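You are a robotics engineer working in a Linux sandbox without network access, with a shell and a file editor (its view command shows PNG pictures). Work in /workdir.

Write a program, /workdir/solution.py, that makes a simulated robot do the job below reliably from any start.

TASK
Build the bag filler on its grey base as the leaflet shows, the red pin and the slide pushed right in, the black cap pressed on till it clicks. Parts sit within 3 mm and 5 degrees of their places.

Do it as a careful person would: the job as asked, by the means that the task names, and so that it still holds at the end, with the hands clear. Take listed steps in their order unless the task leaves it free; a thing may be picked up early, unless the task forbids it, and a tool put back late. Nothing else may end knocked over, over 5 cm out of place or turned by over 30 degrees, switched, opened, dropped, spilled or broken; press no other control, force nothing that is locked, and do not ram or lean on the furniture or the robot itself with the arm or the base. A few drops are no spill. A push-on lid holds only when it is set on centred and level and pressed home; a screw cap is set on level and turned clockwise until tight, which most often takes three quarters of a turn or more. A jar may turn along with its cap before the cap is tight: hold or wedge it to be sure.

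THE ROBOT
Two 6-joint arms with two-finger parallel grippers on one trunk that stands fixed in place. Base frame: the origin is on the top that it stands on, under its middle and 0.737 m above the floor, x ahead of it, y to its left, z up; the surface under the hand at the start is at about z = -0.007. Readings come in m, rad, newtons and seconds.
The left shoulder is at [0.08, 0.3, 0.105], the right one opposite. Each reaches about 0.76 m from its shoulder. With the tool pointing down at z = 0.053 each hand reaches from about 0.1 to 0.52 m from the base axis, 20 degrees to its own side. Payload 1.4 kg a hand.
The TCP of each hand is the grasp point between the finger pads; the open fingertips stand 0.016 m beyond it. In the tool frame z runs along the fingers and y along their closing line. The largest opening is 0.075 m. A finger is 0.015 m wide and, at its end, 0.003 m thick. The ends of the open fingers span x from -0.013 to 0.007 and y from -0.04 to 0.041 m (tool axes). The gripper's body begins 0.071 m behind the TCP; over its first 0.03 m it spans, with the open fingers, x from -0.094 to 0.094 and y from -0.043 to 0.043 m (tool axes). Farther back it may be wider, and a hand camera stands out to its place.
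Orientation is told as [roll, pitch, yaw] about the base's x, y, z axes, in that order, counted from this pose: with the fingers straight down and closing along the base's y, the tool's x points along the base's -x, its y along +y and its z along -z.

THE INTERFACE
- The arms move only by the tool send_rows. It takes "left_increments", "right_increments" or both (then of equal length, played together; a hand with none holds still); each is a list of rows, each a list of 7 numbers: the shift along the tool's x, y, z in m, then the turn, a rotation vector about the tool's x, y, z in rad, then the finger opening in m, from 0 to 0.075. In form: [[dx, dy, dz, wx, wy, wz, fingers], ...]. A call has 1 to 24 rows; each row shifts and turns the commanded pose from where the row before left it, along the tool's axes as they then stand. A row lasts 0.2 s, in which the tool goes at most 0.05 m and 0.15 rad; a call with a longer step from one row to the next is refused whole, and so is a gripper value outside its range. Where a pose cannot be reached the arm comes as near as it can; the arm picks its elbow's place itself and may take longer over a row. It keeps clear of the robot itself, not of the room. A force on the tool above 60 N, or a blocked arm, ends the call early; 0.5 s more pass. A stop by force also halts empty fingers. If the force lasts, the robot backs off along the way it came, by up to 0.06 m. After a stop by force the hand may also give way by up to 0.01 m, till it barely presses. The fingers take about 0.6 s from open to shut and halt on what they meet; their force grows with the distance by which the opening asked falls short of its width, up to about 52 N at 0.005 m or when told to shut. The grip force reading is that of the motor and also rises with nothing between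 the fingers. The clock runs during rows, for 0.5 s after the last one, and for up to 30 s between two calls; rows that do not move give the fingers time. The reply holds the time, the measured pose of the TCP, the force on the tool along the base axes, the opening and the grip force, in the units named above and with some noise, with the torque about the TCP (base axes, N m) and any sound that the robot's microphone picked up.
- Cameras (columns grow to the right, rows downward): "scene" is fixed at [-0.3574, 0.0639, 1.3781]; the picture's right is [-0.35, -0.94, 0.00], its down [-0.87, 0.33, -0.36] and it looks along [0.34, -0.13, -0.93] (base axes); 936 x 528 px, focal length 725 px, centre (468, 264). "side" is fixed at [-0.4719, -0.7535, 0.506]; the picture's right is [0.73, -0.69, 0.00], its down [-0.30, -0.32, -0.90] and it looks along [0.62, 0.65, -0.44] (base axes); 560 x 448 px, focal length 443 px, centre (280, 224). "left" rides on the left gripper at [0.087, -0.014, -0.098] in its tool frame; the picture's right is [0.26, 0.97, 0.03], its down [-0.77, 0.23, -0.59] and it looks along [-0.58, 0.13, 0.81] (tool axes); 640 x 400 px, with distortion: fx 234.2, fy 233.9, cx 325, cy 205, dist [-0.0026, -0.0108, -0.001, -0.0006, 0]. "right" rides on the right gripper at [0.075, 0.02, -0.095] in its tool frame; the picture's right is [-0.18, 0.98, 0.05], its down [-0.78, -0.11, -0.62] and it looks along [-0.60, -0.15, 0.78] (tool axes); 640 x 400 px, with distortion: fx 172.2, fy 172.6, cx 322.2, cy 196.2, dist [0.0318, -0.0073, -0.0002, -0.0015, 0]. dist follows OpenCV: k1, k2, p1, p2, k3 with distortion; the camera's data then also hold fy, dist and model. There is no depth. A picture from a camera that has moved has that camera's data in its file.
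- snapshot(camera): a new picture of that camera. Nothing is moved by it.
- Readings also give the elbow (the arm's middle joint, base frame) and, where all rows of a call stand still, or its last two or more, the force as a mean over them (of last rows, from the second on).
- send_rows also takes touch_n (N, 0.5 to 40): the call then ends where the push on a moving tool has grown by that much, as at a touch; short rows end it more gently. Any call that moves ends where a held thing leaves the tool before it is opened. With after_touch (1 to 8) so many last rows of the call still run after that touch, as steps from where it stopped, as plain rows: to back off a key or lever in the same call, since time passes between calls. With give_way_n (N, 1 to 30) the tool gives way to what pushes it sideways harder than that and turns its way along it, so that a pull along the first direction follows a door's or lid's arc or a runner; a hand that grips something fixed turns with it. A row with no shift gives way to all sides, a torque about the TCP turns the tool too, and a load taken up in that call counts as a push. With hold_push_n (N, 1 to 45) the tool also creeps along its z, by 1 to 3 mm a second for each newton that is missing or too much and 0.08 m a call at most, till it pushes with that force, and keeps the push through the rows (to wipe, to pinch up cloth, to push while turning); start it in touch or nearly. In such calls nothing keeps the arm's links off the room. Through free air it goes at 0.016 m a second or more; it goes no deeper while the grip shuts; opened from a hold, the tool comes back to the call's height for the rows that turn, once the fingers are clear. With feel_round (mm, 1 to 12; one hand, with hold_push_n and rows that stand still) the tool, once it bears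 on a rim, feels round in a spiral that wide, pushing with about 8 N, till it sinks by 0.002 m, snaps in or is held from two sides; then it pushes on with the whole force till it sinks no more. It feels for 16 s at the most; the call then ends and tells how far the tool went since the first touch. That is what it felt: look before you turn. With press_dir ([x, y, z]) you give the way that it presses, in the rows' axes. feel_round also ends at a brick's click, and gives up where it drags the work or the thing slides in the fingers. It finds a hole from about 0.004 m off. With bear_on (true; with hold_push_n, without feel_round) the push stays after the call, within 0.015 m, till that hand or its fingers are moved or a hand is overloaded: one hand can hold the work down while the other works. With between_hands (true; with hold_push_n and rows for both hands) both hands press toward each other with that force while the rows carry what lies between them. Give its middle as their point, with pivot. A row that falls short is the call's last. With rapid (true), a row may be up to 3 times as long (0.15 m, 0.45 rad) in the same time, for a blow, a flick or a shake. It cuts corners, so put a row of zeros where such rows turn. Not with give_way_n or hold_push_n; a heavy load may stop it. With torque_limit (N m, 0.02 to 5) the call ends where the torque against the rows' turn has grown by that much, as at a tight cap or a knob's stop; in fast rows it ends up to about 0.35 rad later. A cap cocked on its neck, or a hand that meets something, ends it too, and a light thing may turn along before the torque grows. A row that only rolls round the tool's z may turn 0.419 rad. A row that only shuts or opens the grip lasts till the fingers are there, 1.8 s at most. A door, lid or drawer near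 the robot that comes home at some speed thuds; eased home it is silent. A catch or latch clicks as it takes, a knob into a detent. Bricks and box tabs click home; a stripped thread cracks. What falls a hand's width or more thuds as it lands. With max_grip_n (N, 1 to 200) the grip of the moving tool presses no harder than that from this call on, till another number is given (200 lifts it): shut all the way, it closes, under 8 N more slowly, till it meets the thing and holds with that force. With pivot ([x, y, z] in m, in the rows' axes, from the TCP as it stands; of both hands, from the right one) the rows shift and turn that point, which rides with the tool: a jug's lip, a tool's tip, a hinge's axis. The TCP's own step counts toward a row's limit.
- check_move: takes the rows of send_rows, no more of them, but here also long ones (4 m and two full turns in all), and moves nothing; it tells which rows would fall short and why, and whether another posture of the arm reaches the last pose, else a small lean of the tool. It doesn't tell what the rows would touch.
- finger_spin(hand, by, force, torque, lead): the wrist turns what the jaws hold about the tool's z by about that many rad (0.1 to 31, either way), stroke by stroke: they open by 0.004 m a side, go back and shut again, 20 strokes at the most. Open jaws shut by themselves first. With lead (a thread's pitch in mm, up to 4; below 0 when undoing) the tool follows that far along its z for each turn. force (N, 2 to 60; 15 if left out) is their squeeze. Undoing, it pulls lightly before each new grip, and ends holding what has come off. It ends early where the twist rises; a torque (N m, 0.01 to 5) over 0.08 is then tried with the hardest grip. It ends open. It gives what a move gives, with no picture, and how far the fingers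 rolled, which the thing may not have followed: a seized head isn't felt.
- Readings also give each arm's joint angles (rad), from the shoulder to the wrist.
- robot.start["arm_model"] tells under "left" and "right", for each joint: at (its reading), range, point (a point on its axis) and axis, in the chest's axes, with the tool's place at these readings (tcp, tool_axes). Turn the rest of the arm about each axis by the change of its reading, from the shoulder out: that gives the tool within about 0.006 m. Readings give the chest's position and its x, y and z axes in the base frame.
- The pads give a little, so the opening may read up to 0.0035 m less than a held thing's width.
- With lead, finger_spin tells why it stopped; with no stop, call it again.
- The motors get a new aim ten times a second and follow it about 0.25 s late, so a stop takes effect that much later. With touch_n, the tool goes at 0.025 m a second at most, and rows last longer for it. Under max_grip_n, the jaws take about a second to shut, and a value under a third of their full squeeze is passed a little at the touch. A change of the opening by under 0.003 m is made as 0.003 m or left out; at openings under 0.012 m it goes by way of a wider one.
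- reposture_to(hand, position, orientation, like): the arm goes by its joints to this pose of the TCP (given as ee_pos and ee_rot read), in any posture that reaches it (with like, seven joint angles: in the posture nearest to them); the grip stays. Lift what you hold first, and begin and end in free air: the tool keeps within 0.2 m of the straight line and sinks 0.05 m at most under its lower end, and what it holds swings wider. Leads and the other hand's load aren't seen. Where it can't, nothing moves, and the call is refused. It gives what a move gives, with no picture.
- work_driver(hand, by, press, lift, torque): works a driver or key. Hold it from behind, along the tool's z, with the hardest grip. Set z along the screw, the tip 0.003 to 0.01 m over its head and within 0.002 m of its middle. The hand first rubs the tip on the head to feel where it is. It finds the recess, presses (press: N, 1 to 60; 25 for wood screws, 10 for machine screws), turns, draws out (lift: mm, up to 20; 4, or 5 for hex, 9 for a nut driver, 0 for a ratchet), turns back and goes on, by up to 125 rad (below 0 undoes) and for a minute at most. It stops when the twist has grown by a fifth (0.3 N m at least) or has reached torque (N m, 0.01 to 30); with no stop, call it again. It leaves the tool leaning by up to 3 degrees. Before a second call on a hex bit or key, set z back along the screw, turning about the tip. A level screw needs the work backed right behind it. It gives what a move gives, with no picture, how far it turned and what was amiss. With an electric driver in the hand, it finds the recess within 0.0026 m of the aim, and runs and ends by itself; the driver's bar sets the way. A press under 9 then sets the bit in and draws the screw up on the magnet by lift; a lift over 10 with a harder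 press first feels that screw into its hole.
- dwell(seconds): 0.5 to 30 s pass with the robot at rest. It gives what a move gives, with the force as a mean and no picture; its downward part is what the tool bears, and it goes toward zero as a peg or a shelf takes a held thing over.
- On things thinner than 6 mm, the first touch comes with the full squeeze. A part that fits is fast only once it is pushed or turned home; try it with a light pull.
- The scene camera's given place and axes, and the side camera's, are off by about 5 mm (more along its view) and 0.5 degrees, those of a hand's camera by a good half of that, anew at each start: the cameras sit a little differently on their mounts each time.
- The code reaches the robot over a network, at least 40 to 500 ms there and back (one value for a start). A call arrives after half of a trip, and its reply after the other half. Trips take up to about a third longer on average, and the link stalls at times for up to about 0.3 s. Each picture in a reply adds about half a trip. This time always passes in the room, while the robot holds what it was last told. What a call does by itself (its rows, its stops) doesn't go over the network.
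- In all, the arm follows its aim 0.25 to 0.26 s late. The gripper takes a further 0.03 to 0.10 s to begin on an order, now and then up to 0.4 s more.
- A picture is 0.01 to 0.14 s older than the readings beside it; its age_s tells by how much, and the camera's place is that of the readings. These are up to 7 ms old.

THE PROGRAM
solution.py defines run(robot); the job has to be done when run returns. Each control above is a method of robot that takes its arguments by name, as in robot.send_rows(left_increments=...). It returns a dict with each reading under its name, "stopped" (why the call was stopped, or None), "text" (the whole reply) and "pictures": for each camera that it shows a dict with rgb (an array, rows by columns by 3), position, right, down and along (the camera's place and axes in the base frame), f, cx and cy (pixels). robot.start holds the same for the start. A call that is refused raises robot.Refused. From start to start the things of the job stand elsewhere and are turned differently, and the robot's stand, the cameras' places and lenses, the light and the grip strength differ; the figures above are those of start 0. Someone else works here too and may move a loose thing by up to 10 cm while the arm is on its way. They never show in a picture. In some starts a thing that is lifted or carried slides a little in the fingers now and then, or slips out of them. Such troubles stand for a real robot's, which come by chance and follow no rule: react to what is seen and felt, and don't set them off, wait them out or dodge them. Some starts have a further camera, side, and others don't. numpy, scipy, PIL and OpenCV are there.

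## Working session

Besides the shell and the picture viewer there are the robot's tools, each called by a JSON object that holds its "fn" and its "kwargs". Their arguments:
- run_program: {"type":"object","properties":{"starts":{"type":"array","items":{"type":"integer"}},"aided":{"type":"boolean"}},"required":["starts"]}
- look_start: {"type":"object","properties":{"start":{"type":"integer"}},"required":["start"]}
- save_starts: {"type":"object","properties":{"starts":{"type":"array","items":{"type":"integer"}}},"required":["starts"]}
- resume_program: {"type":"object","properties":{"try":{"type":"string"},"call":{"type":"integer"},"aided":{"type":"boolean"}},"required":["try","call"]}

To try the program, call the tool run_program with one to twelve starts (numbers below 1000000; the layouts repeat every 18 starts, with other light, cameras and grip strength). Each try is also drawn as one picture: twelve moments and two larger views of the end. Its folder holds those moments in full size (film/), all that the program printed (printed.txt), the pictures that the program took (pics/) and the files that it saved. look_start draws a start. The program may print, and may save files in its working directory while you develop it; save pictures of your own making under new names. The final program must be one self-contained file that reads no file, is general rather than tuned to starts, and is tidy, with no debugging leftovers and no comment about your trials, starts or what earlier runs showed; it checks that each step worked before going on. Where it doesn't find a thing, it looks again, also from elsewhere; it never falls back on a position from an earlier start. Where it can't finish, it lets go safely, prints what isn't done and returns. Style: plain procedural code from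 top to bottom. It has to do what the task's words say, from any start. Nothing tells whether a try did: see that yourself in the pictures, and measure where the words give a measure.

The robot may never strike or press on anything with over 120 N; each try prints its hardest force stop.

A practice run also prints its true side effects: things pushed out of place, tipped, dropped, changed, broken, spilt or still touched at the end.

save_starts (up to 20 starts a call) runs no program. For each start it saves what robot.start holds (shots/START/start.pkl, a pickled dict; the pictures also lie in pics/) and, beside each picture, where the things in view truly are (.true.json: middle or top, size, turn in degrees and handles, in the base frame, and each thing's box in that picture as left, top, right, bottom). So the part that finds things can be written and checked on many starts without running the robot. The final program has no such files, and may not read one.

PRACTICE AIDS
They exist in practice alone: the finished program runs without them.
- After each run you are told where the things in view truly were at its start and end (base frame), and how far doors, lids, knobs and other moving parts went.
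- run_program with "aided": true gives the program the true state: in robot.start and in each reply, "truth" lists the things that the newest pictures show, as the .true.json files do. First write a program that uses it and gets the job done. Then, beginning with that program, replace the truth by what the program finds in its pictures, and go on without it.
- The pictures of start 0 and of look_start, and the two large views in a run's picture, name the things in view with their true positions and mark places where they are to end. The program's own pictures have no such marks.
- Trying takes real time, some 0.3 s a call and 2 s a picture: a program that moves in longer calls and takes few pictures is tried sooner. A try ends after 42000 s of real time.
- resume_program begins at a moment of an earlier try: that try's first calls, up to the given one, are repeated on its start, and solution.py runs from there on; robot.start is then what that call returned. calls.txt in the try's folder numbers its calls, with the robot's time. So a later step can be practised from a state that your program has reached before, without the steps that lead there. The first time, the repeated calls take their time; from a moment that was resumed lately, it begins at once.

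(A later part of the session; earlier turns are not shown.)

View /workdir/runs/050_start406/film.png

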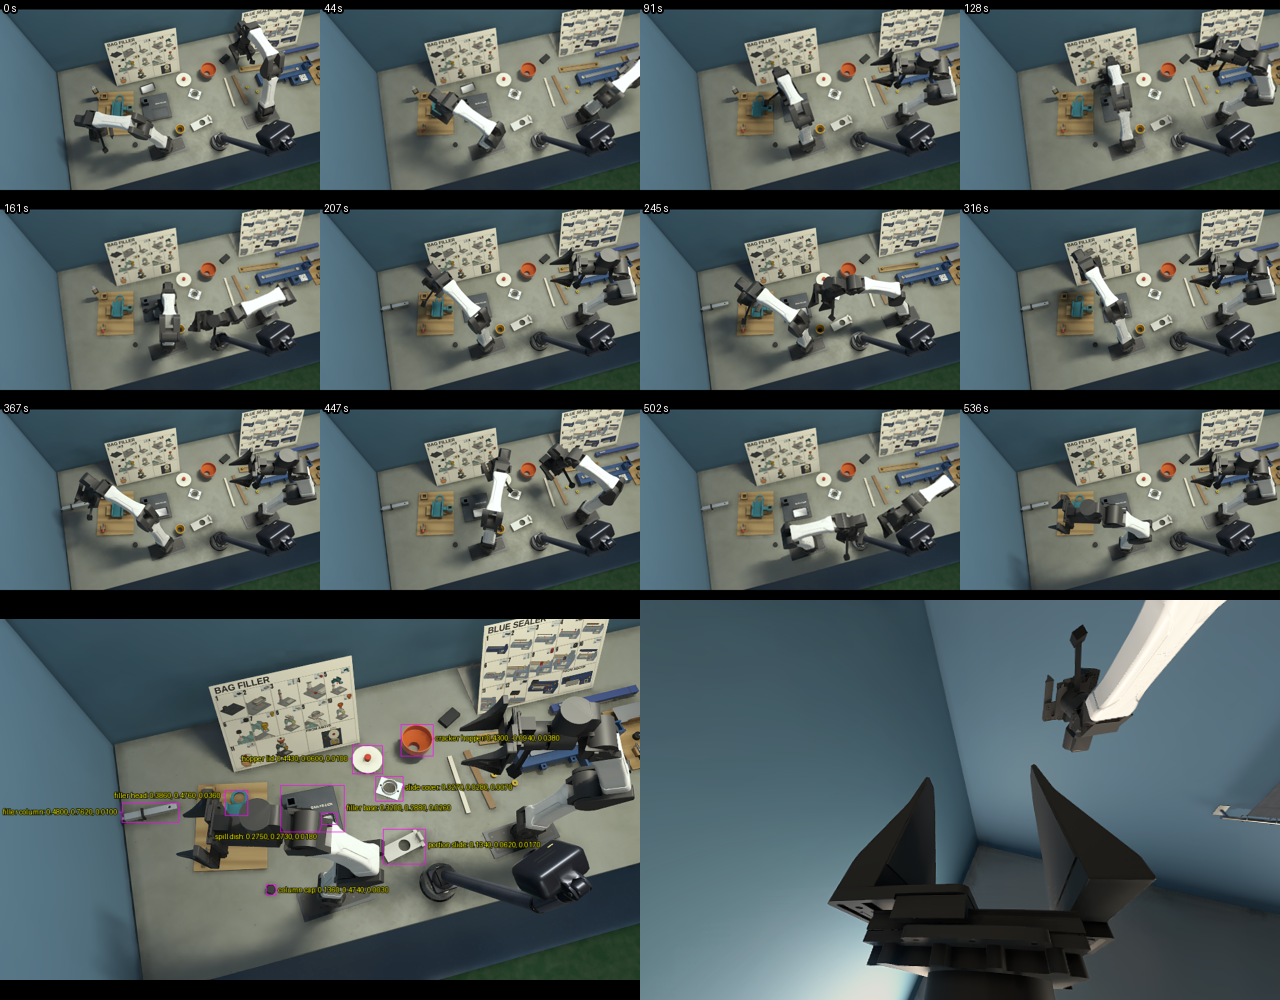

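```bash
cd /workdir; ls runs/050_start406 runs/050_start406/pics | head -80; tail -70 runs/050_start406/calls.txt | cut -c1-150; cat dev/p10b_survey.py
```

```text
runs/050_start406:
calls.txt
film
film.png
pics
printed.txt
solution.py

runs/050_start406/pics:
000_left.json
000_left.png
000_right.json
000_right.png
000_scene.json
000_scene.png
000_side.json
000_side.png
001_scene.json
001_scene.png
006_left.json
006_left.png
008_right.json
008_right.png
009_scene.json
009_scene.png
011_left.json
011_left.png
013_right.json
013_right.png
014_scene.json
014_scene.png
016_left.json
016_left.png
018_right.json
018_right.png
019_scene.json
019_scene.png
022_left.json
022_left.png
024_right.json
024_right.png
025_scene.json
025_scene.png
027_left.json
027_left.png
029_right.json
029_right.png
030_scene.json
030_scene.png
033_left.json
033_left.png
037_left.json
037_left.png
039_left.json
039_left.png
043_right.json
043_right.png
046_right.json
046_right.png
047_scene.json
047_scene.png
049_right.json
049_right.png
055_left.json
055_left.png
057_left.json
057_left.png
063_left.json
063_left.png
066_left.json
066_left.png
069_left.json
069_left.png
072_right.json
072_right.png
084_left.json
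084_left.png
085_left.json
085_left.png
086_right.json
69 161.9 s send_rows
70 164.7 s send_rows
71 164.8 s snapshot
72 165.1 s snapshot
73 165.2 s snapshot
74 167.0 s snapshot
75 170.1 s send_rows
76 170.2 s snapshot
77 172.8 s send_rows
78 172.9 s snapshot
79 176.9 s send_rows
80 177.9 s send_rows
81 180.3 s send_rows
82 182.7 s send_rows
83 182.8 s snapshot
84 185.6 s send_rows
85 185.7 s snapshot
86 188.6 s send_rows
87 189.7 s send_rows
88 191.9 s send_rows
89 192.0 s snapshot
90 195.5 s send_rows
91 196.7 s send_rows
92 196.8 s snapshot
93 196.9 s snapshot
94 206.8 s send_rows
95 206.9 s snapshot
96 207.0 s snapshot
97 224.7 s send_rows
98 224.8 s snapshot
99 225.1 s snapshot
100 244.8 s send_rows
101 244.9 s snapshot
102 245.0 s snapshot
103 264.9 s send_rows
104 264.9 s snapshot
105 265.1 s snapshot
106 285.7 s send_rows
107 289.6 s send_rows
108 293.3 s send_rows
109 293.3 s snapshot
110 293.5 s snapshot
111 315.8 s send_rows
112 315.8 s snapshot
113 316.0 s snapshot
114 340.3 s send_rows
115 340.3 s snapshot
116 340.5 s snapshot
117 366.1 s send_rows
118 366.8 s send_rows
119 366.9 s snapshot
120 367.0 s snapshot
121 392.2 s send_rows
122 392.3 s snapshot
123 392.4 s snapshot
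124 419.4 s send_rows
125 420.6 s send_rows
126 420.6 s snapshot
127 420.8 s snapshot
128 446.6 s send_rows
129 446.7 s snapshot
130 446.8 s snapshot
131 475.1 s send_rows
132 475.2 s snapshot
133 475.3 s snapshot
134 502.0 s send_rows
135 502.0 s snapshot
136 502.1 s snapshot
137 531.5 s send_rows
138 535.5 s send_rows
# ---------------------------------------------------------------- keeping track of where things are

OVERHEAD = [(0, 0, 1), (-1, 0, 1)]
SWINGS = [(0, 0), (-0.75, -0.65), (-1.5, -1.3)], [(0.7, 0.75), (1.35, 1.5)]
SHEET_MARGIN = shift(0, -9 * MM, 0)  # the leaflet is found by its printed frame; its lower edge is this much nearer


def gone(world, views, name):
    """Whether pictures from afar show that the thing no longer lies where it did."""
    pose = where(world, name)
    rated = best_views([past(view, name) for view in views], apply(pose, BODY[name]["middle"]), BODY[name]["radius"])
    return bool(rated) and rated[0][0] > 0.6 and evidence(name, rated, pose)[0] < 0.25


def look_over(world, name):
    """A close picture of where the thing is believed to be, or None if none can be had; and whether it is there."""
    view = look_at(world, HANDS, outline_of(world, name), OVERHEAD[name == "column":], 0.17 + BODY[name]["radius"] / 2)
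    if not view:
        return None, name not in world["doubtful"] and not gone(world, usable(world, [see(world, "scene")]), name)
    names = world["built"] if name == "base" else [name]
    slack = spread(6, 6, 3, 8, 8, 5) if name in world["fallen"] else spread(6, 6, 1, 1, 1, 5)
    if name in PARTS and top_under(world, where(world, name)[None, :3, 3])[0] == TOPS["board"]:
        recognise(world, [view], ["board"], [unsure(world, "board", spread(8, 8, 0, 0, 0, 2))])
    if not recognise(world, [view], names, [unsure(world, name, slack)]) or name in PARTS and sunk(world, name):
        return view, False
    rated = [(1.0, clear) for clear in usable(world, [view])]
    return view, has_colour(world, [view], name) and (not rated or evidence(name, rated, where(world, name))[0] > 0.45)


def next_spot(world, name, views, last, looked):
    """Where to look for a lost thing: by turns where little is seen near its last place, and where it seems to be."""
    views = usable(world, views)
    if len(looked) % 2 and views:
        spots = likely_tiles(world, name, views, PATCHES[name][0][2] * MM, 0.04)
    else:
        spots = apply(where(world, "table"), TOP[::6, ::6].reshape(-1, 3) + 0.015 * UP)
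        spots = spots[gaps(surroundings(world, ["board", "base"])[:-1], spots[:, None], 0.0) > 0.01]
        seen = np.minimum(sum(clarity(view, spots)[1] for view in views), 1)
        spots = spots[np.argsort(0.07 * len(looked) * seen + np.linalg.norm(spots - last, axis=1))]
    return next((spot for spot in spots if all(np.linalg.norm((spot - other)[:2]) > 0.07 for other in looked)), last)


def locate(world, name, views=()):
    """Makes sure by a close look of where the thing is, and searches for it if it is not there. Tells whether it is found."""
    views, looked, last = list(views), [], where(world, name)[:3, 3] * [1, 1, 0]
    for _ in range(14):
        if known(world, name):
            view, there = look_over(world, name)
            if there:
                world["doubtful"].discard(name)
                return True
            forget(world, name)
        else:
            looked.append(next_spot(world, name, views, last, looked))
            view = look_at(world, HANDS, looked[-1] + 0.03 * about_z(6)[:, :3, 0], OVERHEAD, 0.26)
        views += [view] * bool(view) + [see(world, "scene")]
        if find(world, name, views) > 0.9:
            world["doubtful"].discard(name)
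    return False


def look_round(world, swings):
    """Pictures from high over the table, with the arms swung in turn. The left one minds a wall not yet seen."""
    views = []
    for pair in swings:
        for hand, swing in zip(HANDS, pair):
            joints = LOOKOUT + np.eye(6)[0] * (min(swing, 0) if hand == "left" and not known(world, "leaflet") else swing)
            if room(world, hand, joints[None], carried_by(world, hand, 0.075), surroundings(world))[0] < 0.025:
                joints = LOOKOUT
            if travel(world, hand, joints):
                views.append(see(world, hand))
        views.append(see(world, "scene"))
    return views


def find_arm_errors(world, views):
    """Fits the known things to the hands' pictures. The first fit is the least sure, so each is tried as the first."""
    shapes, results = shapes_of([name for name in BODY if known(world, name)]), [(0.0, world)]
    for first in range(len(views)):
        score, fitted = 0.0, world
        for view in views[first:] + views[:first]:
            match, after = fit(at_readings(fitted, view["read"]), view, shapes)
            if match > 0.5:
                score, fitted = score + match - 0.45, after
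        results.append((score, fitted))
    log("arm errors", np.array([result[0] for result in results]) * 100)
    world.update(at_readings(max(results, key=lambda result: result[0])[1], world["read"]))


def survey(world):
    """Finds all things, and the arms' errors with them. Gives the names of the parts that are not found."""
    for hand in HANDS:
        fit_fingers(world, {**view_of(world["robot"].start["pictures"][hand]), "camera": hand + " camera"}, hand)
    views = [see(world, "scene")]
    for hand in HANDS:
        rise(world, hand)
    for swings, enough in zip(SWINGS, (0.9, 0.6)):
        fresh = look_round(world, swings)
        views += fresh
        for name in ("hopper", "spout", "head", "lid"):
            if not known(world, name) and find(world, name, views, 0.8, 2):
                world["doubtful"].discard(name)
        find_arm_errors(world, [view for view in fresh if view["camera"] != "scene camera"])
        for name in ("board", "leaflet"):
            if not known(world, name):
                find(world, name, views, enough)
    world["value"]["leaflet"] = world["value"]["leaflet"] @ SHEET_MARGIN
    for name in ("base", "hopper", "spout", "head", "lid", "slide", "cover", "dish", "column", "cap", "pin"):
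        if not known(world, name) and find(world, name, views) > 0.85 and name != "column":
            world["doubtful"].discard(name)
    doubtful = sorted(world["doubtful"], key=lambda name: -BODY[name]["corners"][:, 2].max())
    missing = [name for name in doubtful if not locate(world, name, views)]
    world.update(rightmost=min([pose[1, 3] for _, pose in placed(world)], default=0.0), wall=wall_offset(world))
    for hand in HANDS if known(world, "base") else ():
        park(world, OTHER[hand])
        for side in ((0, HANDS[hand], 1.5), (-1, 0, 0.8)):
            view = look_at(world, [hand], outline_of(world, "base"), [side], 0.24)
            if view and not see_work(world, view) and not locate(world, "base"):
                return missing + ["base"]
    return missing


def check_table(world):
    """Looks from afar whether the work and the loose parts still lie where they did, and finds those that don't."""
    views = usable(world, [see(world, "scene")])
    for name in ["base"] + loose_parts(world):
        if gone(world, views, name):
            locate(world, name)


def find_hole(world):
    """Turns the column's frame so that its cross hole runs along y, as close looks show. Tells whether they do."""
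    near = np.stack(np.meshgrid([-1.5, 0, 1.5], 0, np.arange(-3, 3.1, 1.5)), -1).reshape(-1, 1, 3)
    darkness = np.full(2, np.nan)
    for rising in (0.6, 0.9, 0.4, 0.7):
        pose = where(world, "column")
        headings = np.pi / 4 + np.arange(4) * np.pi / 2 if np.isnan(darkness).sum() != 1 else np.pi * (np.isnan(darkness[0]) / 2 + np.arange(2))
        sides = (pose @ turn(2, headings))[:, :3, 0] + 0.7 * rising * UP
        view = look_at(world, HANDS, apply(pose, [(0, 0, 0.022), (0, 0, 0.04)]), sides, 0.15)
        if not view or not recognise(world, [view], ["column"]):
            continue
        camera = where(world, view["camera"])
        for i, face in enumerate(where(world, "column") @ about_z(4)):
            mouth = apply(face, [(0, 0.012, 0.022)])
            if unit(camera[:3, 3] - mouth) @ face[:3, 1] > 0.35 and unhidden(camera[:3, 3], mouth, blockers(world, view)):
                inner, outer = (np.log(sample(view["tone"], project(view, apply(inv(camera) @ face, points * MM))).mean(2))
                                for points in (ring((0, 10, 22), radius, 1)[0] + near for radius in (1.7, 6)))
                darkness[i % 2] = np.fmax(darkness[i % 2], (np.quantile(outer, 0.25, axis=1) - inner.mean(1)).max())
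        across = np.diff(np.nan_to_num(darkness, nan=0.05))[0]
        if abs(across) > 0.07:
            world["value"]["column"] = world["value"]["column"] @ turn(2, np.pi / 2 * (across > 0))
            return True
    return False
```

```bash
cd /workdir/dev; cat sheet.py; ls ../runs/050_start406/pics | grep png | tr '\n' ' '; cat p10_find.py
```

```text
"""sheet.py RUN first last [cols] [width] : contact sheet of a run's own pictures"""
import sys,glob,cv2,numpy as np,json
r=glob.glob(f'/workdir/runs/{sys.argv[1]}*')[0]; sel=sys.argv[2]; cols=int(sys.argv[3]); W=int(sys.argv[4]); ims=[]
want=set()
for s in sel.split(','):
    a=s.split('-'); want|=set(range(int(a[0]),int(a[-1])+1))
for f in sorted(glob.glob(r+'/pics/*.png')):
    n=f.split('/')[-1][:-4]
    if int(n.split('_')[0]) in want and ('scene' not in n or len(sys.argv)>5):
        im=cv2.imread(f); im=cv2.resize(((im/255)**0.75*255).astype('u1'),(W,W*5//8),interpolation=cv2.INTER_AREA)
        cv2.putText(im,n,(4,16),0,0.5,(0,0,0),3); cv2.putText(im,n,(4,16),0,0.5,(0,255,255),1); ims.append(im)
while len(ims)%cols: ims.append(np.zeros_like(ims[0]))
cv2.imwrite('/workdir/v/a.png',np.vstack([np.hstack(ims[i:i+cols]) for i in range(0,len(ims),cols)])); print(len(ims))
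000_left.png 000_right.png 000_scene.png 000_side.png 001_scene.png 006_left.png 008_right.png 009_scene.png 011_left.png 013_right.png 014_scene.png 016_left.png 018_right.png 019_scene.png 022_left.png 024_right.png 025_scene.png 027_left.png 029_right.png 030_scene.png 033_left.png 037_left.png 039_left.png 043_right.png 046_right.png 047_scene.png 049_right.png 055_left.png 057_left.png 063_left.png 066_left.png 069_left.png 072_right.png 084_left.png 085_left.png 086_right.png 087_scene.png 089_left.png 091_left.png 097_left.png 099_left.png 104_scene.png 107_left.png 108_scene.png 110_left.png 111_scene.png 114_right.png 115_scene.png 118_left.png 119_scene.png 122_right.png 123_scene.png 128_left.png 129_scene.png 132_left.png 133_scene.png 136_left.png 137_scene.png 141_left.png 142_scene.png 145_left.png 146_scene.png 150_left.png 151_scene.png 154_right.png 155_scene.png 158_left.png 159_scene.png 162_right.png 163_scene.png # ---------------------------------------------------------------- finding things anywhere on the table
# A colour is a range of three logarithms, taken against the table: brightness, red over green and blue over green.

GREY = [(-0.15, 0.12), (-0.12, 0.25)]
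PATCHES = {
    "leaflet": ((0, -22, 132), 160, [(-9, 9)] + GREY),
    "hopper": ((0, 0, 60), 35, [(-0.9, 9), (0.45, 9), (-9, -0.3)]),
    "lid": ((0, 0, 8), 42, [(0.3, 9)] + GREY),
    "board": ((0, 0, 8), 135, [(-0.7, 9), (0.1, 0.4), (-0.8, -0.2)]),
    "base": ((0, 0, 11), 70, [(-1.3, 0.1), (-0.15, 0), (0.13, 0.3)]),
    "spout": ((0, 0, 40), 22, [(-0.9, 9), (-0.05, 0.45), (-9, -0.7)]),
    "slide": ((0, 5, 15), 35, [(0.25, 9)] + GREY),
    "head": ((70, 0, 35), 35, [(-2, 9), (-9, -0.45), (-0.2, 0.4)]),
    "pin": ((0, 0, 7.5), 7, [(-1.2, 9), (0.6, 9), (-1.3, 0.7)]),
    "cap": ((0, 0, 8), 11, [(-9, -0.55)] + GREY),
    "dish": ((0, 0, 10), 40, [(-0.7, 9)] + GREY),
    "cover": ((0, 0, 8), 28, [(-9, 9)] + GREY),
    "column": ((0, 0, 104), 13, [(-9, -0.45)] + GREY),
}
SURE = {"leaflet": 0.27, "board": 0.3, "pin": 0.3, "column": 0.4, "head": 0.42, "spout": 0.42}
LEAST_COLOUR = {"pin": 0.12, "cap": 0.2, "spout": 0.15, "hopper": 0.15, "lid": 0.3}
ALIKE_UPSIDE_DOWN = ("dish", "cap")
CRADLED = shift(-0.0705, -0.126, 0.024) @ turn(0, -np.pi / 2)
TOPS = {"base": 12 * MM, "board": 8 * MM}
ROLLING_ROOM = 0.12
CELL = 0.005
TOP = np.stack(np.meshgrid(np.arange(-27, 135) * CELL, np.arange(-141, 177) * CELL, 0, indexing="ij"), -1)[:, :, 0]


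def prepared(world, view):
    """The view with its camera's pose, what may block it, the table's colour and its edges.

    None where it shows too little of the table, or where it is not yet known well which way the camera looked."""
    then = {**world, "read": view["read"]}
    view = {**view, "eye": where(then, view["camera"]), "things": blockers(then, view)}
    table = apply(where(world, "table"), TOP[27:125:3, 60:300 if known(world, "leaflet") else 225:3].reshape(-1, 3))
    pixels = project(view, apply(inv(view["eye"]), table))
    seen = in_picture(view, pixels) & unhidden(view["eye"][:3, 3], table, view["things"] + surroundings(world)[-2:-1])
    swivel = influence(then, view["camera"])[3:]
    if seen.sum() < 10 or np.trace(swivel @ world["cov"] @ swivel.T) > np.radians(2) ** 2:
        return None
    return {**view, "table tone": np.median(sample(view["tone"], pixels[None, seen])[0], 0),
            "directions": edge_directions(view["tone"], 0.4)}


def usable(world, views):
    return [view for view in (prepared(world, view) for view in views) if view]


def clarity(view, points):
    """The pixels of the points, and how clearly the view shows them, from 0 to 1."""
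    eye = view["eye"][:3, 3]
    pixels = project(view, apply(inv(view["eye"]), points))
    seen = in_picture(view, pixels)
    seen[seen] = unhidden(eye, points[seen], view["things"])
    return pixels, seen * np.minimum(view["f"][0] * 2 * MM / np.linalg.norm(points - eye, axis=1), 1) ** 2


def likeness(view, name, pixels):
    """How much the pixels have the colour of the thing's patch, from 0 to 1."""
    logs = 2 * np.log(np.maximum(sample(view["tone"], pixels), 1) / view["table tone"])
    colours = np.dstack([logs.max(2), logs[..., 0] - logs[..., 1], logs[..., 2] - logs[..., 1]])
    low, high = np.array(PATCHES[name][2]).T
    return np.exp(-(((colours - np.clip(colours, low, high)) / [0.17, 0.09, 0.09]) ** 2).sum(-1))


def past(view, name):
    """The view, with the thing not counted among those that block it."""
    return {**view, "things": [thing for thing in view["things"] if thing[0] is not BODY[name]]}


def collar_contrast(views, pose):
    """By what logarithm the column's collar is darker than its shaft; a middling value where no view shows them."""
    points = np.array([(x, y, z) for x, z in ((10, 70), (10, 128), (13, 104)) for y in range(-6, 7, 2)]) * MM
    contrasts, weights = [0.45], [0.05]
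    for view in views:
        faces = pose @ about_z(4)
        face = faces[(faces[:, :3, 0] @ (view["eye"] - pose)[:3, 3]).argmax()]
        pixels, clear = clarity(past(view, "column"), apply(face, points))
        below, above, collar = 2 * np.log(np.maximum(sample(view["tone"], pixels.reshape(3, -1, 2)).mean((1, 2)), 1))
        contrasts.append(min(below, above) - collar)
        weights.append(clear.min())
    return np.average(contrasts, weights=weights)


def has_colour(world, views, name):
    """Whether the pictures show enough of the thing's colour, in full light or in shade, where it is believed to be."""
    if name == "column":
        return collar_contrast(usable(world, views), where(world, name)) > 0.3
    surplus = 0.0
    for view in usable(world, views) if name in LEAST_COLOUR else ():
        pixels, weights = clarity(past(view, name), apply(where(world, name), BODY[name]["inside"][:200]))
        alike = [likeness({**view, "table tone": light * view["table tone"]}, name, pixels[None])[0] for light in (1, 0.6)]
        surplus += (np.max(alike, 0) ** 0.25 - LEAST_COLOUR[name]) @ weights
    return surplus >= 0


def nearness(world, name, points):
    """A weight that is less for points far from where the thing has fallen, if it has."""
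    if name not in world["fallen"]:
        return 1.0
    return 0.5 + 0.5 * np.exp(-(np.linalg.norm(points[..., :2] - world["fallen"][name], axis=-1) / 0.22) ** 4)


def likely_tiles(world, name, views, height, width):
    """Middles of squares at this height where the views show the thing's colour and bent edges, the best first."""
    points = apply(where(world, "table"), TOP.reshape(-1, 3) + UP * (height + 3 * MM))
    coarse, size, sums = points.reshape(TOP.shape)[1::3, 1::3], PATCHES[name][1] * MM / CELL, 0
    plumb = points.reshape(TOP.shape)[:, :, None] - np.linspace(0, height - 2 * MM, 3)[:, None] * UP
    if "wall" in world and symmetry(name) > 4:
        world = {**world, "wall": world["wall"] + ROLLING_ROOM}
    open_table = gaps(surroundings(world, ["board", "base"])[:-1], plumb, 0.0, 0.01) > 6 * MM
    for view in views:
        pixels = project(view, apply(inv(view["eye"]), points)).reshape(TOP.shape[:2] + (2,))
        weights = clarity(view, coarse.reshape(-1, 3))[1].reshape(coarse.shape[:2]).repeat(3, 0).repeat(3, 1)
        weights = weights / (1 if view["camera"] != "scene camera" else 3)
        unexplained = open_table & (cv2.erode(weights, np.ones((5, 5))) > 0)
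        length = np.hypot(*cv2.split(view["directions"]))[..., None]
        strong = blurred(np.dstack([view["directions"], length]) * length ** 2, 1.2)
        edges = blurred(sample(strong, pixels) * unexplained[..., None], 0.8 * size)
        bent = edges[..., 2] - np.linalg.norm(edges[..., :2], axis=2)
        sums = sums + np.dstack([likeness(view, name, pixels) * weights, bent * weights, weights])
    inner, outer = (means[..., :2] / (means[..., 2:] + 0.1) for means in (blurred(sums, 0.5 * size), blurred(sums, 1.3 * size)))
    heat = ((inner[..., 0] - 0.6 * outer[..., 0]) * np.tanh(inner[..., 1] / 0.08) * open_table).ravel() * nearness(world, name, points)
    for other, furthest in (("base", 0.75), ("board", 0.95)):
        if known(world, other):
            heat = heat * (1 - (np.linalg.norm(points - where(world, other)[:3, 3], axis=1) / furthest) ** 4).clip(0)
    points = points[np.argsort(-heat)[:(heat > max(0.01, 0.2 * heat.max())).sum()]]
    tiles = np.c_[np.round(points[:, :2] / width) * width, points[:, 2] - 3 * MM]
    return tiles[np.sort(np.unique(tiles.round(3), axis=0, return_index=True)[1])]


def best_views(views, point, radius):
    """The clearest view of the scene camera and the clearest of the hands' for a thing there, each with its weight."""
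    around = point + 0.012 * UP + np.vstack([np.zeros(3), about_z(6)[:, :3, 0] * 0.7 * radius])
    rated = sorted([(clarity(view, around)[1].mean(), view) for view in views], key=lambda pair: -pair[0])
    scene, hands = ([pair for pair in rated if (pair[1]["camera"] == "scene camera") == kind] for kind in (True, False))
    return [pair for pair in scene[:1] + hands[:2] if pair[0] > max(0.1, 0.4 * rated[0][0])]


def rough_poses(world, name, rated, rest, spot, step):
    """Poses near the spot in which the thing's edges run most like those in the views, each with its score."""
    body, patch = BODY[name], np.array(PATCHES[name][0]) * MM
    moves = np.stack(np.meshgrid(*[np.arange(-8, 9) * step] * 2, 0), -1).reshape(-1, 3)
    moves[:, 2] = top_under(world, spot + moves) * (name in PARTS)
    alike = symmetry(name) if abs(rest[2, 2]) > 0.99 else 1
    headings = np.arange(-2, -1.1, 0.05) if name == "leaflet" else np.arange(0, 6.28 / alike, 0.3 if alike > 4 else 0.1)
    poses = shift(spot) @ turn(2, headings) @ shift(-apply(rest, patch)) @ rest
    scores = np.zeros((len(poses), len(moves)))
    for weight, view in rated:
        to_camera = inv(view["eye"]).astype(np.float32)
        blur = min(8.0, 0.55 * step * view["f"][0] / np.linalg.norm(apply(to_camera, spot)))
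        directions = blurred(view["directions"], blur) * np.hypot(1, blur / 1.6)
        ray = unit(spot - view["eye"][:3, 3])
        things = [(other, pose) for other, pose in view["things"] if other["radius"] + 1.5 * body["radius"]
                  > np.linalg.norm(np.cross(ray, apply(pose, other["middle"]) - spot))] * int(body["radius"] > 0.09)
        for i, pose in enumerate(poses):
            edges = visible_edges(view, view["eye"], body, pose, [(body, pose)] + things, 120)
            if len(edges[0]) > 11:
                moved = apply(to_camera @ pose, edges[0]) + (moves @ to_camera[:3, :3].T)[:, None]
                normals = edge_pixels(view, view["eye"], pose, *edges)[1]
                scores[i] += weight * edge_agreement(directions, project(view, moved), normals)
    elsewhere, found = np.linalg.norm(moves - moves[scores.max(0).argmax()], axis=1) > 5 * step, []
    for share, count in ((scores, 3), (scores * elsewhere, 1)):
        best = share.max(1) / sum(weight for weight, _ in rated)
        tops = np.flatnonzero((best >= np.roll(best, 1)) & (best >= np.roll(best, -1)) & (best > 0.8 * best.max()))
        found += [(best[i], shift(moves[share[i].argmax()]) @ poses[i]) for i in tops[np.argsort(-best[tops])][:count]]
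    return found


def evidence(name, rated, pose):
    """How well the edges in the views agree with the thing's, and how well its colour does; 1 leaves little doubt."""
    body, (patch, radius, _) = BODY[name], PATCHES[name]
    inside = apply(pose, body["inside"][np.linalg.norm(body["inside"] / MM - patch, axis=1) < 1.2 * radius][:60])
    moves = np.stack(np.meshgrid(*[np.arange(-3, 4)] * 2), -1).reshape(-1, 1, 2)
    ratings = np.zeros((len(rated), 2))
    for i, (_, view) in enumerate(rated):
        edges = visible_edges(view, view["eye"], body, pose, [(body, pose)] + past(view, name)["things"])
        if len(edges[0]) > 11:
            pixels, normals, _ = edge_pixels(view, view["eye"], pose, *edges)
            agreement = edge_agreement(view["directions"], pixels + moves, normals) - 1.6 / np.sqrt(len(normals))
            pixels, weights = clarity(past(view, name), inside)
            colours = likeness(view, name, pixels[None] + moves[agreement.argmax()])[0]
            ratings[i] = agreement.max(), colours @ weights / (weights.sum() + 1e-6)
    edges, colour = np.average(ratings, 0, [weight for weight, _ in rated])
    colour = (colour + ratings[:, 1].max()) / 2
    return edges / (0.85 + 0.45 / len(rated)) / SURE.get(name, 0.5), min(1.0, colour + 0.4)


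def try_pose(world, name, rated, pose, slack):
    """Fits the thing to the views from this pose. Gives how well it agrees with them, and the world with that fit.

    The base's own edges and grey may pass for a shiny part, and any long edge for the column without its collar."""
    trial, body = at_readings(world, rated[0][1]["read"]), BODY[name]
    tilt = 12 if name in world["fallen"] else {"head": 7, "pin": 3, "column": 1}.get(name, 0.3) + 4 * (abs(pose[2, 2]) < 0.99)
    believe(trial, name, "table", inv(where(world, "table")) @ pose, spread(300, 300, 0.5 * tilt, 0, 0, 0))
    doubt(trial, name, spread(0, 0, 0, tilt, tilt, 3), apply(trial["value"][name], body["middle"]))
    relative = influence(trial, name) - influence(trial, rated[0][1]["camera"])
    learn(trial, moving(relative, apply(pose, body["middle"]))[:2], np.zeros(2), [slack] * 2)
    if not recognise(trial, [view for _, view in rated], [name]):
        return 0.0, world
    quality = np.prod(evidence(name, rated, where(trial, name)))
    if name in SHINY and top_under(trial, where(trial, name)[None, :3, 3])[0] == TOPS["base"]:
        quality *= 0.5
    if name == "column":
        quality *= np.clip(0.4 + collar_contrast([view for _, view in rated], where(trial, name)), 0.3, 1.3)
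    return quality, at_readings(trial, world["read"])


def top_under(world, points):
    """The height over the table of the board or the base under each point; 0 where there is neither."""
    heights = np.zeros(len(points))
    for name, height in TOPS.items():
        if known(world, name):
            heights[distance(BODY[name], apply(inv(where(world, name)), points) * [1, 1, 0] + 4 * MM * UP) < 0] = height
    return heights


def loose_parts(world):
    return [name for name in PARTS if world["parent"][name] == "table" and known(world, name)]


def vacant(world, name, pose, slack):
    """Whether the thing could lie in this pose: neither sunk in another one nor within the bore of a loose part."""
    others, middle = placed(world, ["board"]) * (name != "board") + STAND, apply(pose, BODY[name]["middle"])
    bores = [where(world, other)[:3, 3] for other in loose_parts(world) if other in ("spout", "slide", "cover", "hopper")]
    return (gaps(others, apply(pose, BODY[name]["inside"][:600]), 0.0) > -slack
            and all(np.linalg.norm((bore - middle)[:2]) > 0.015 for bore in bores))


def find(world, name, views, enough=0.4, rounds=5):
    """Searches the views for a thing whose place is not known. Gives how well it agrees with them; 0 if not found."""
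    body, views = BODY[name], usable(world, views)
    patch, step = np.array(PATCHES[name][0]) * MM, np.clip(body["radius"] / 14, 2.5 * MM, 0.01)
    searches, best = [], (enough, None)
    if name == "pin" and known(world, "board"):
        pose = where(world, "board") @ CRADLED
        rated = best_views(views, pose[:3, 3], body["radius"])
        if rated and evidence(name, rated, pose)[1] > 0.8:
            believe(world, name, "board", CRADLED, spread(2, 3, 1, 2, 1, 4))
            attach(world, name, "table")
            return 0.9
    for unusual, rest in enumerate(rest_poses(name) if views else []):
        tiles = likely_tiles(world, name, views, apply(rest, patch)[2], 16 * step)
        tumbled = name in world["fallen"] and name not in ALIKE_UPSIDE_DOWN
        later, trust = (0, 1.0) if not unusual else (0.5, 0.92) if tumbled else (3.5, 0.75)
        searches += [(i + later, trust, rest, tiles[8 * i:8 * i + 8]) for i in range(2 if unusual else rounds)]
    for order, trust, rest, tiles in sorted(searches, key=lambda search: search[0]):
        if order >= rounds or best[0] > (1 - 0.04 * order if trust > 0.9 else 0.6):
            continue
        guesses = []
        for spot in tiles:
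            rated = best_views(views, spot, body["radius"])
            for score, pose in rough_poses(world, name, rated, rest, spot, step) if rated else []:
                if vacant(world, name, pose, step + 2 * MM):
                    guesses.append((trust * score / SURE.get(name, 0.5) * evidence(name, rated, pose)[1], pose))
        for score, pose in sorted(guesses, key=lambda guess: -guess[0])[:7]:
            rated = best_views(views, apply(pose, patch), body["radius"])
            if rated and score > 0.2 + 0.6 * best[0]:
                quality, fitted = try_pose(world, name, rated, pose, 0.5 * step + 2 * MM)
                best = max(best, (trust * quality * nearness(world, name, pose[:3, 3]), fitted), key=lambda result: result[0])
    world.update(best[1] or {})
    return best[0] if best[1] else 0.0
```

```bash
cd /workdir/dev; python3 sheet.py 050_start406 89-110 3 520 s
```

```text
9
```

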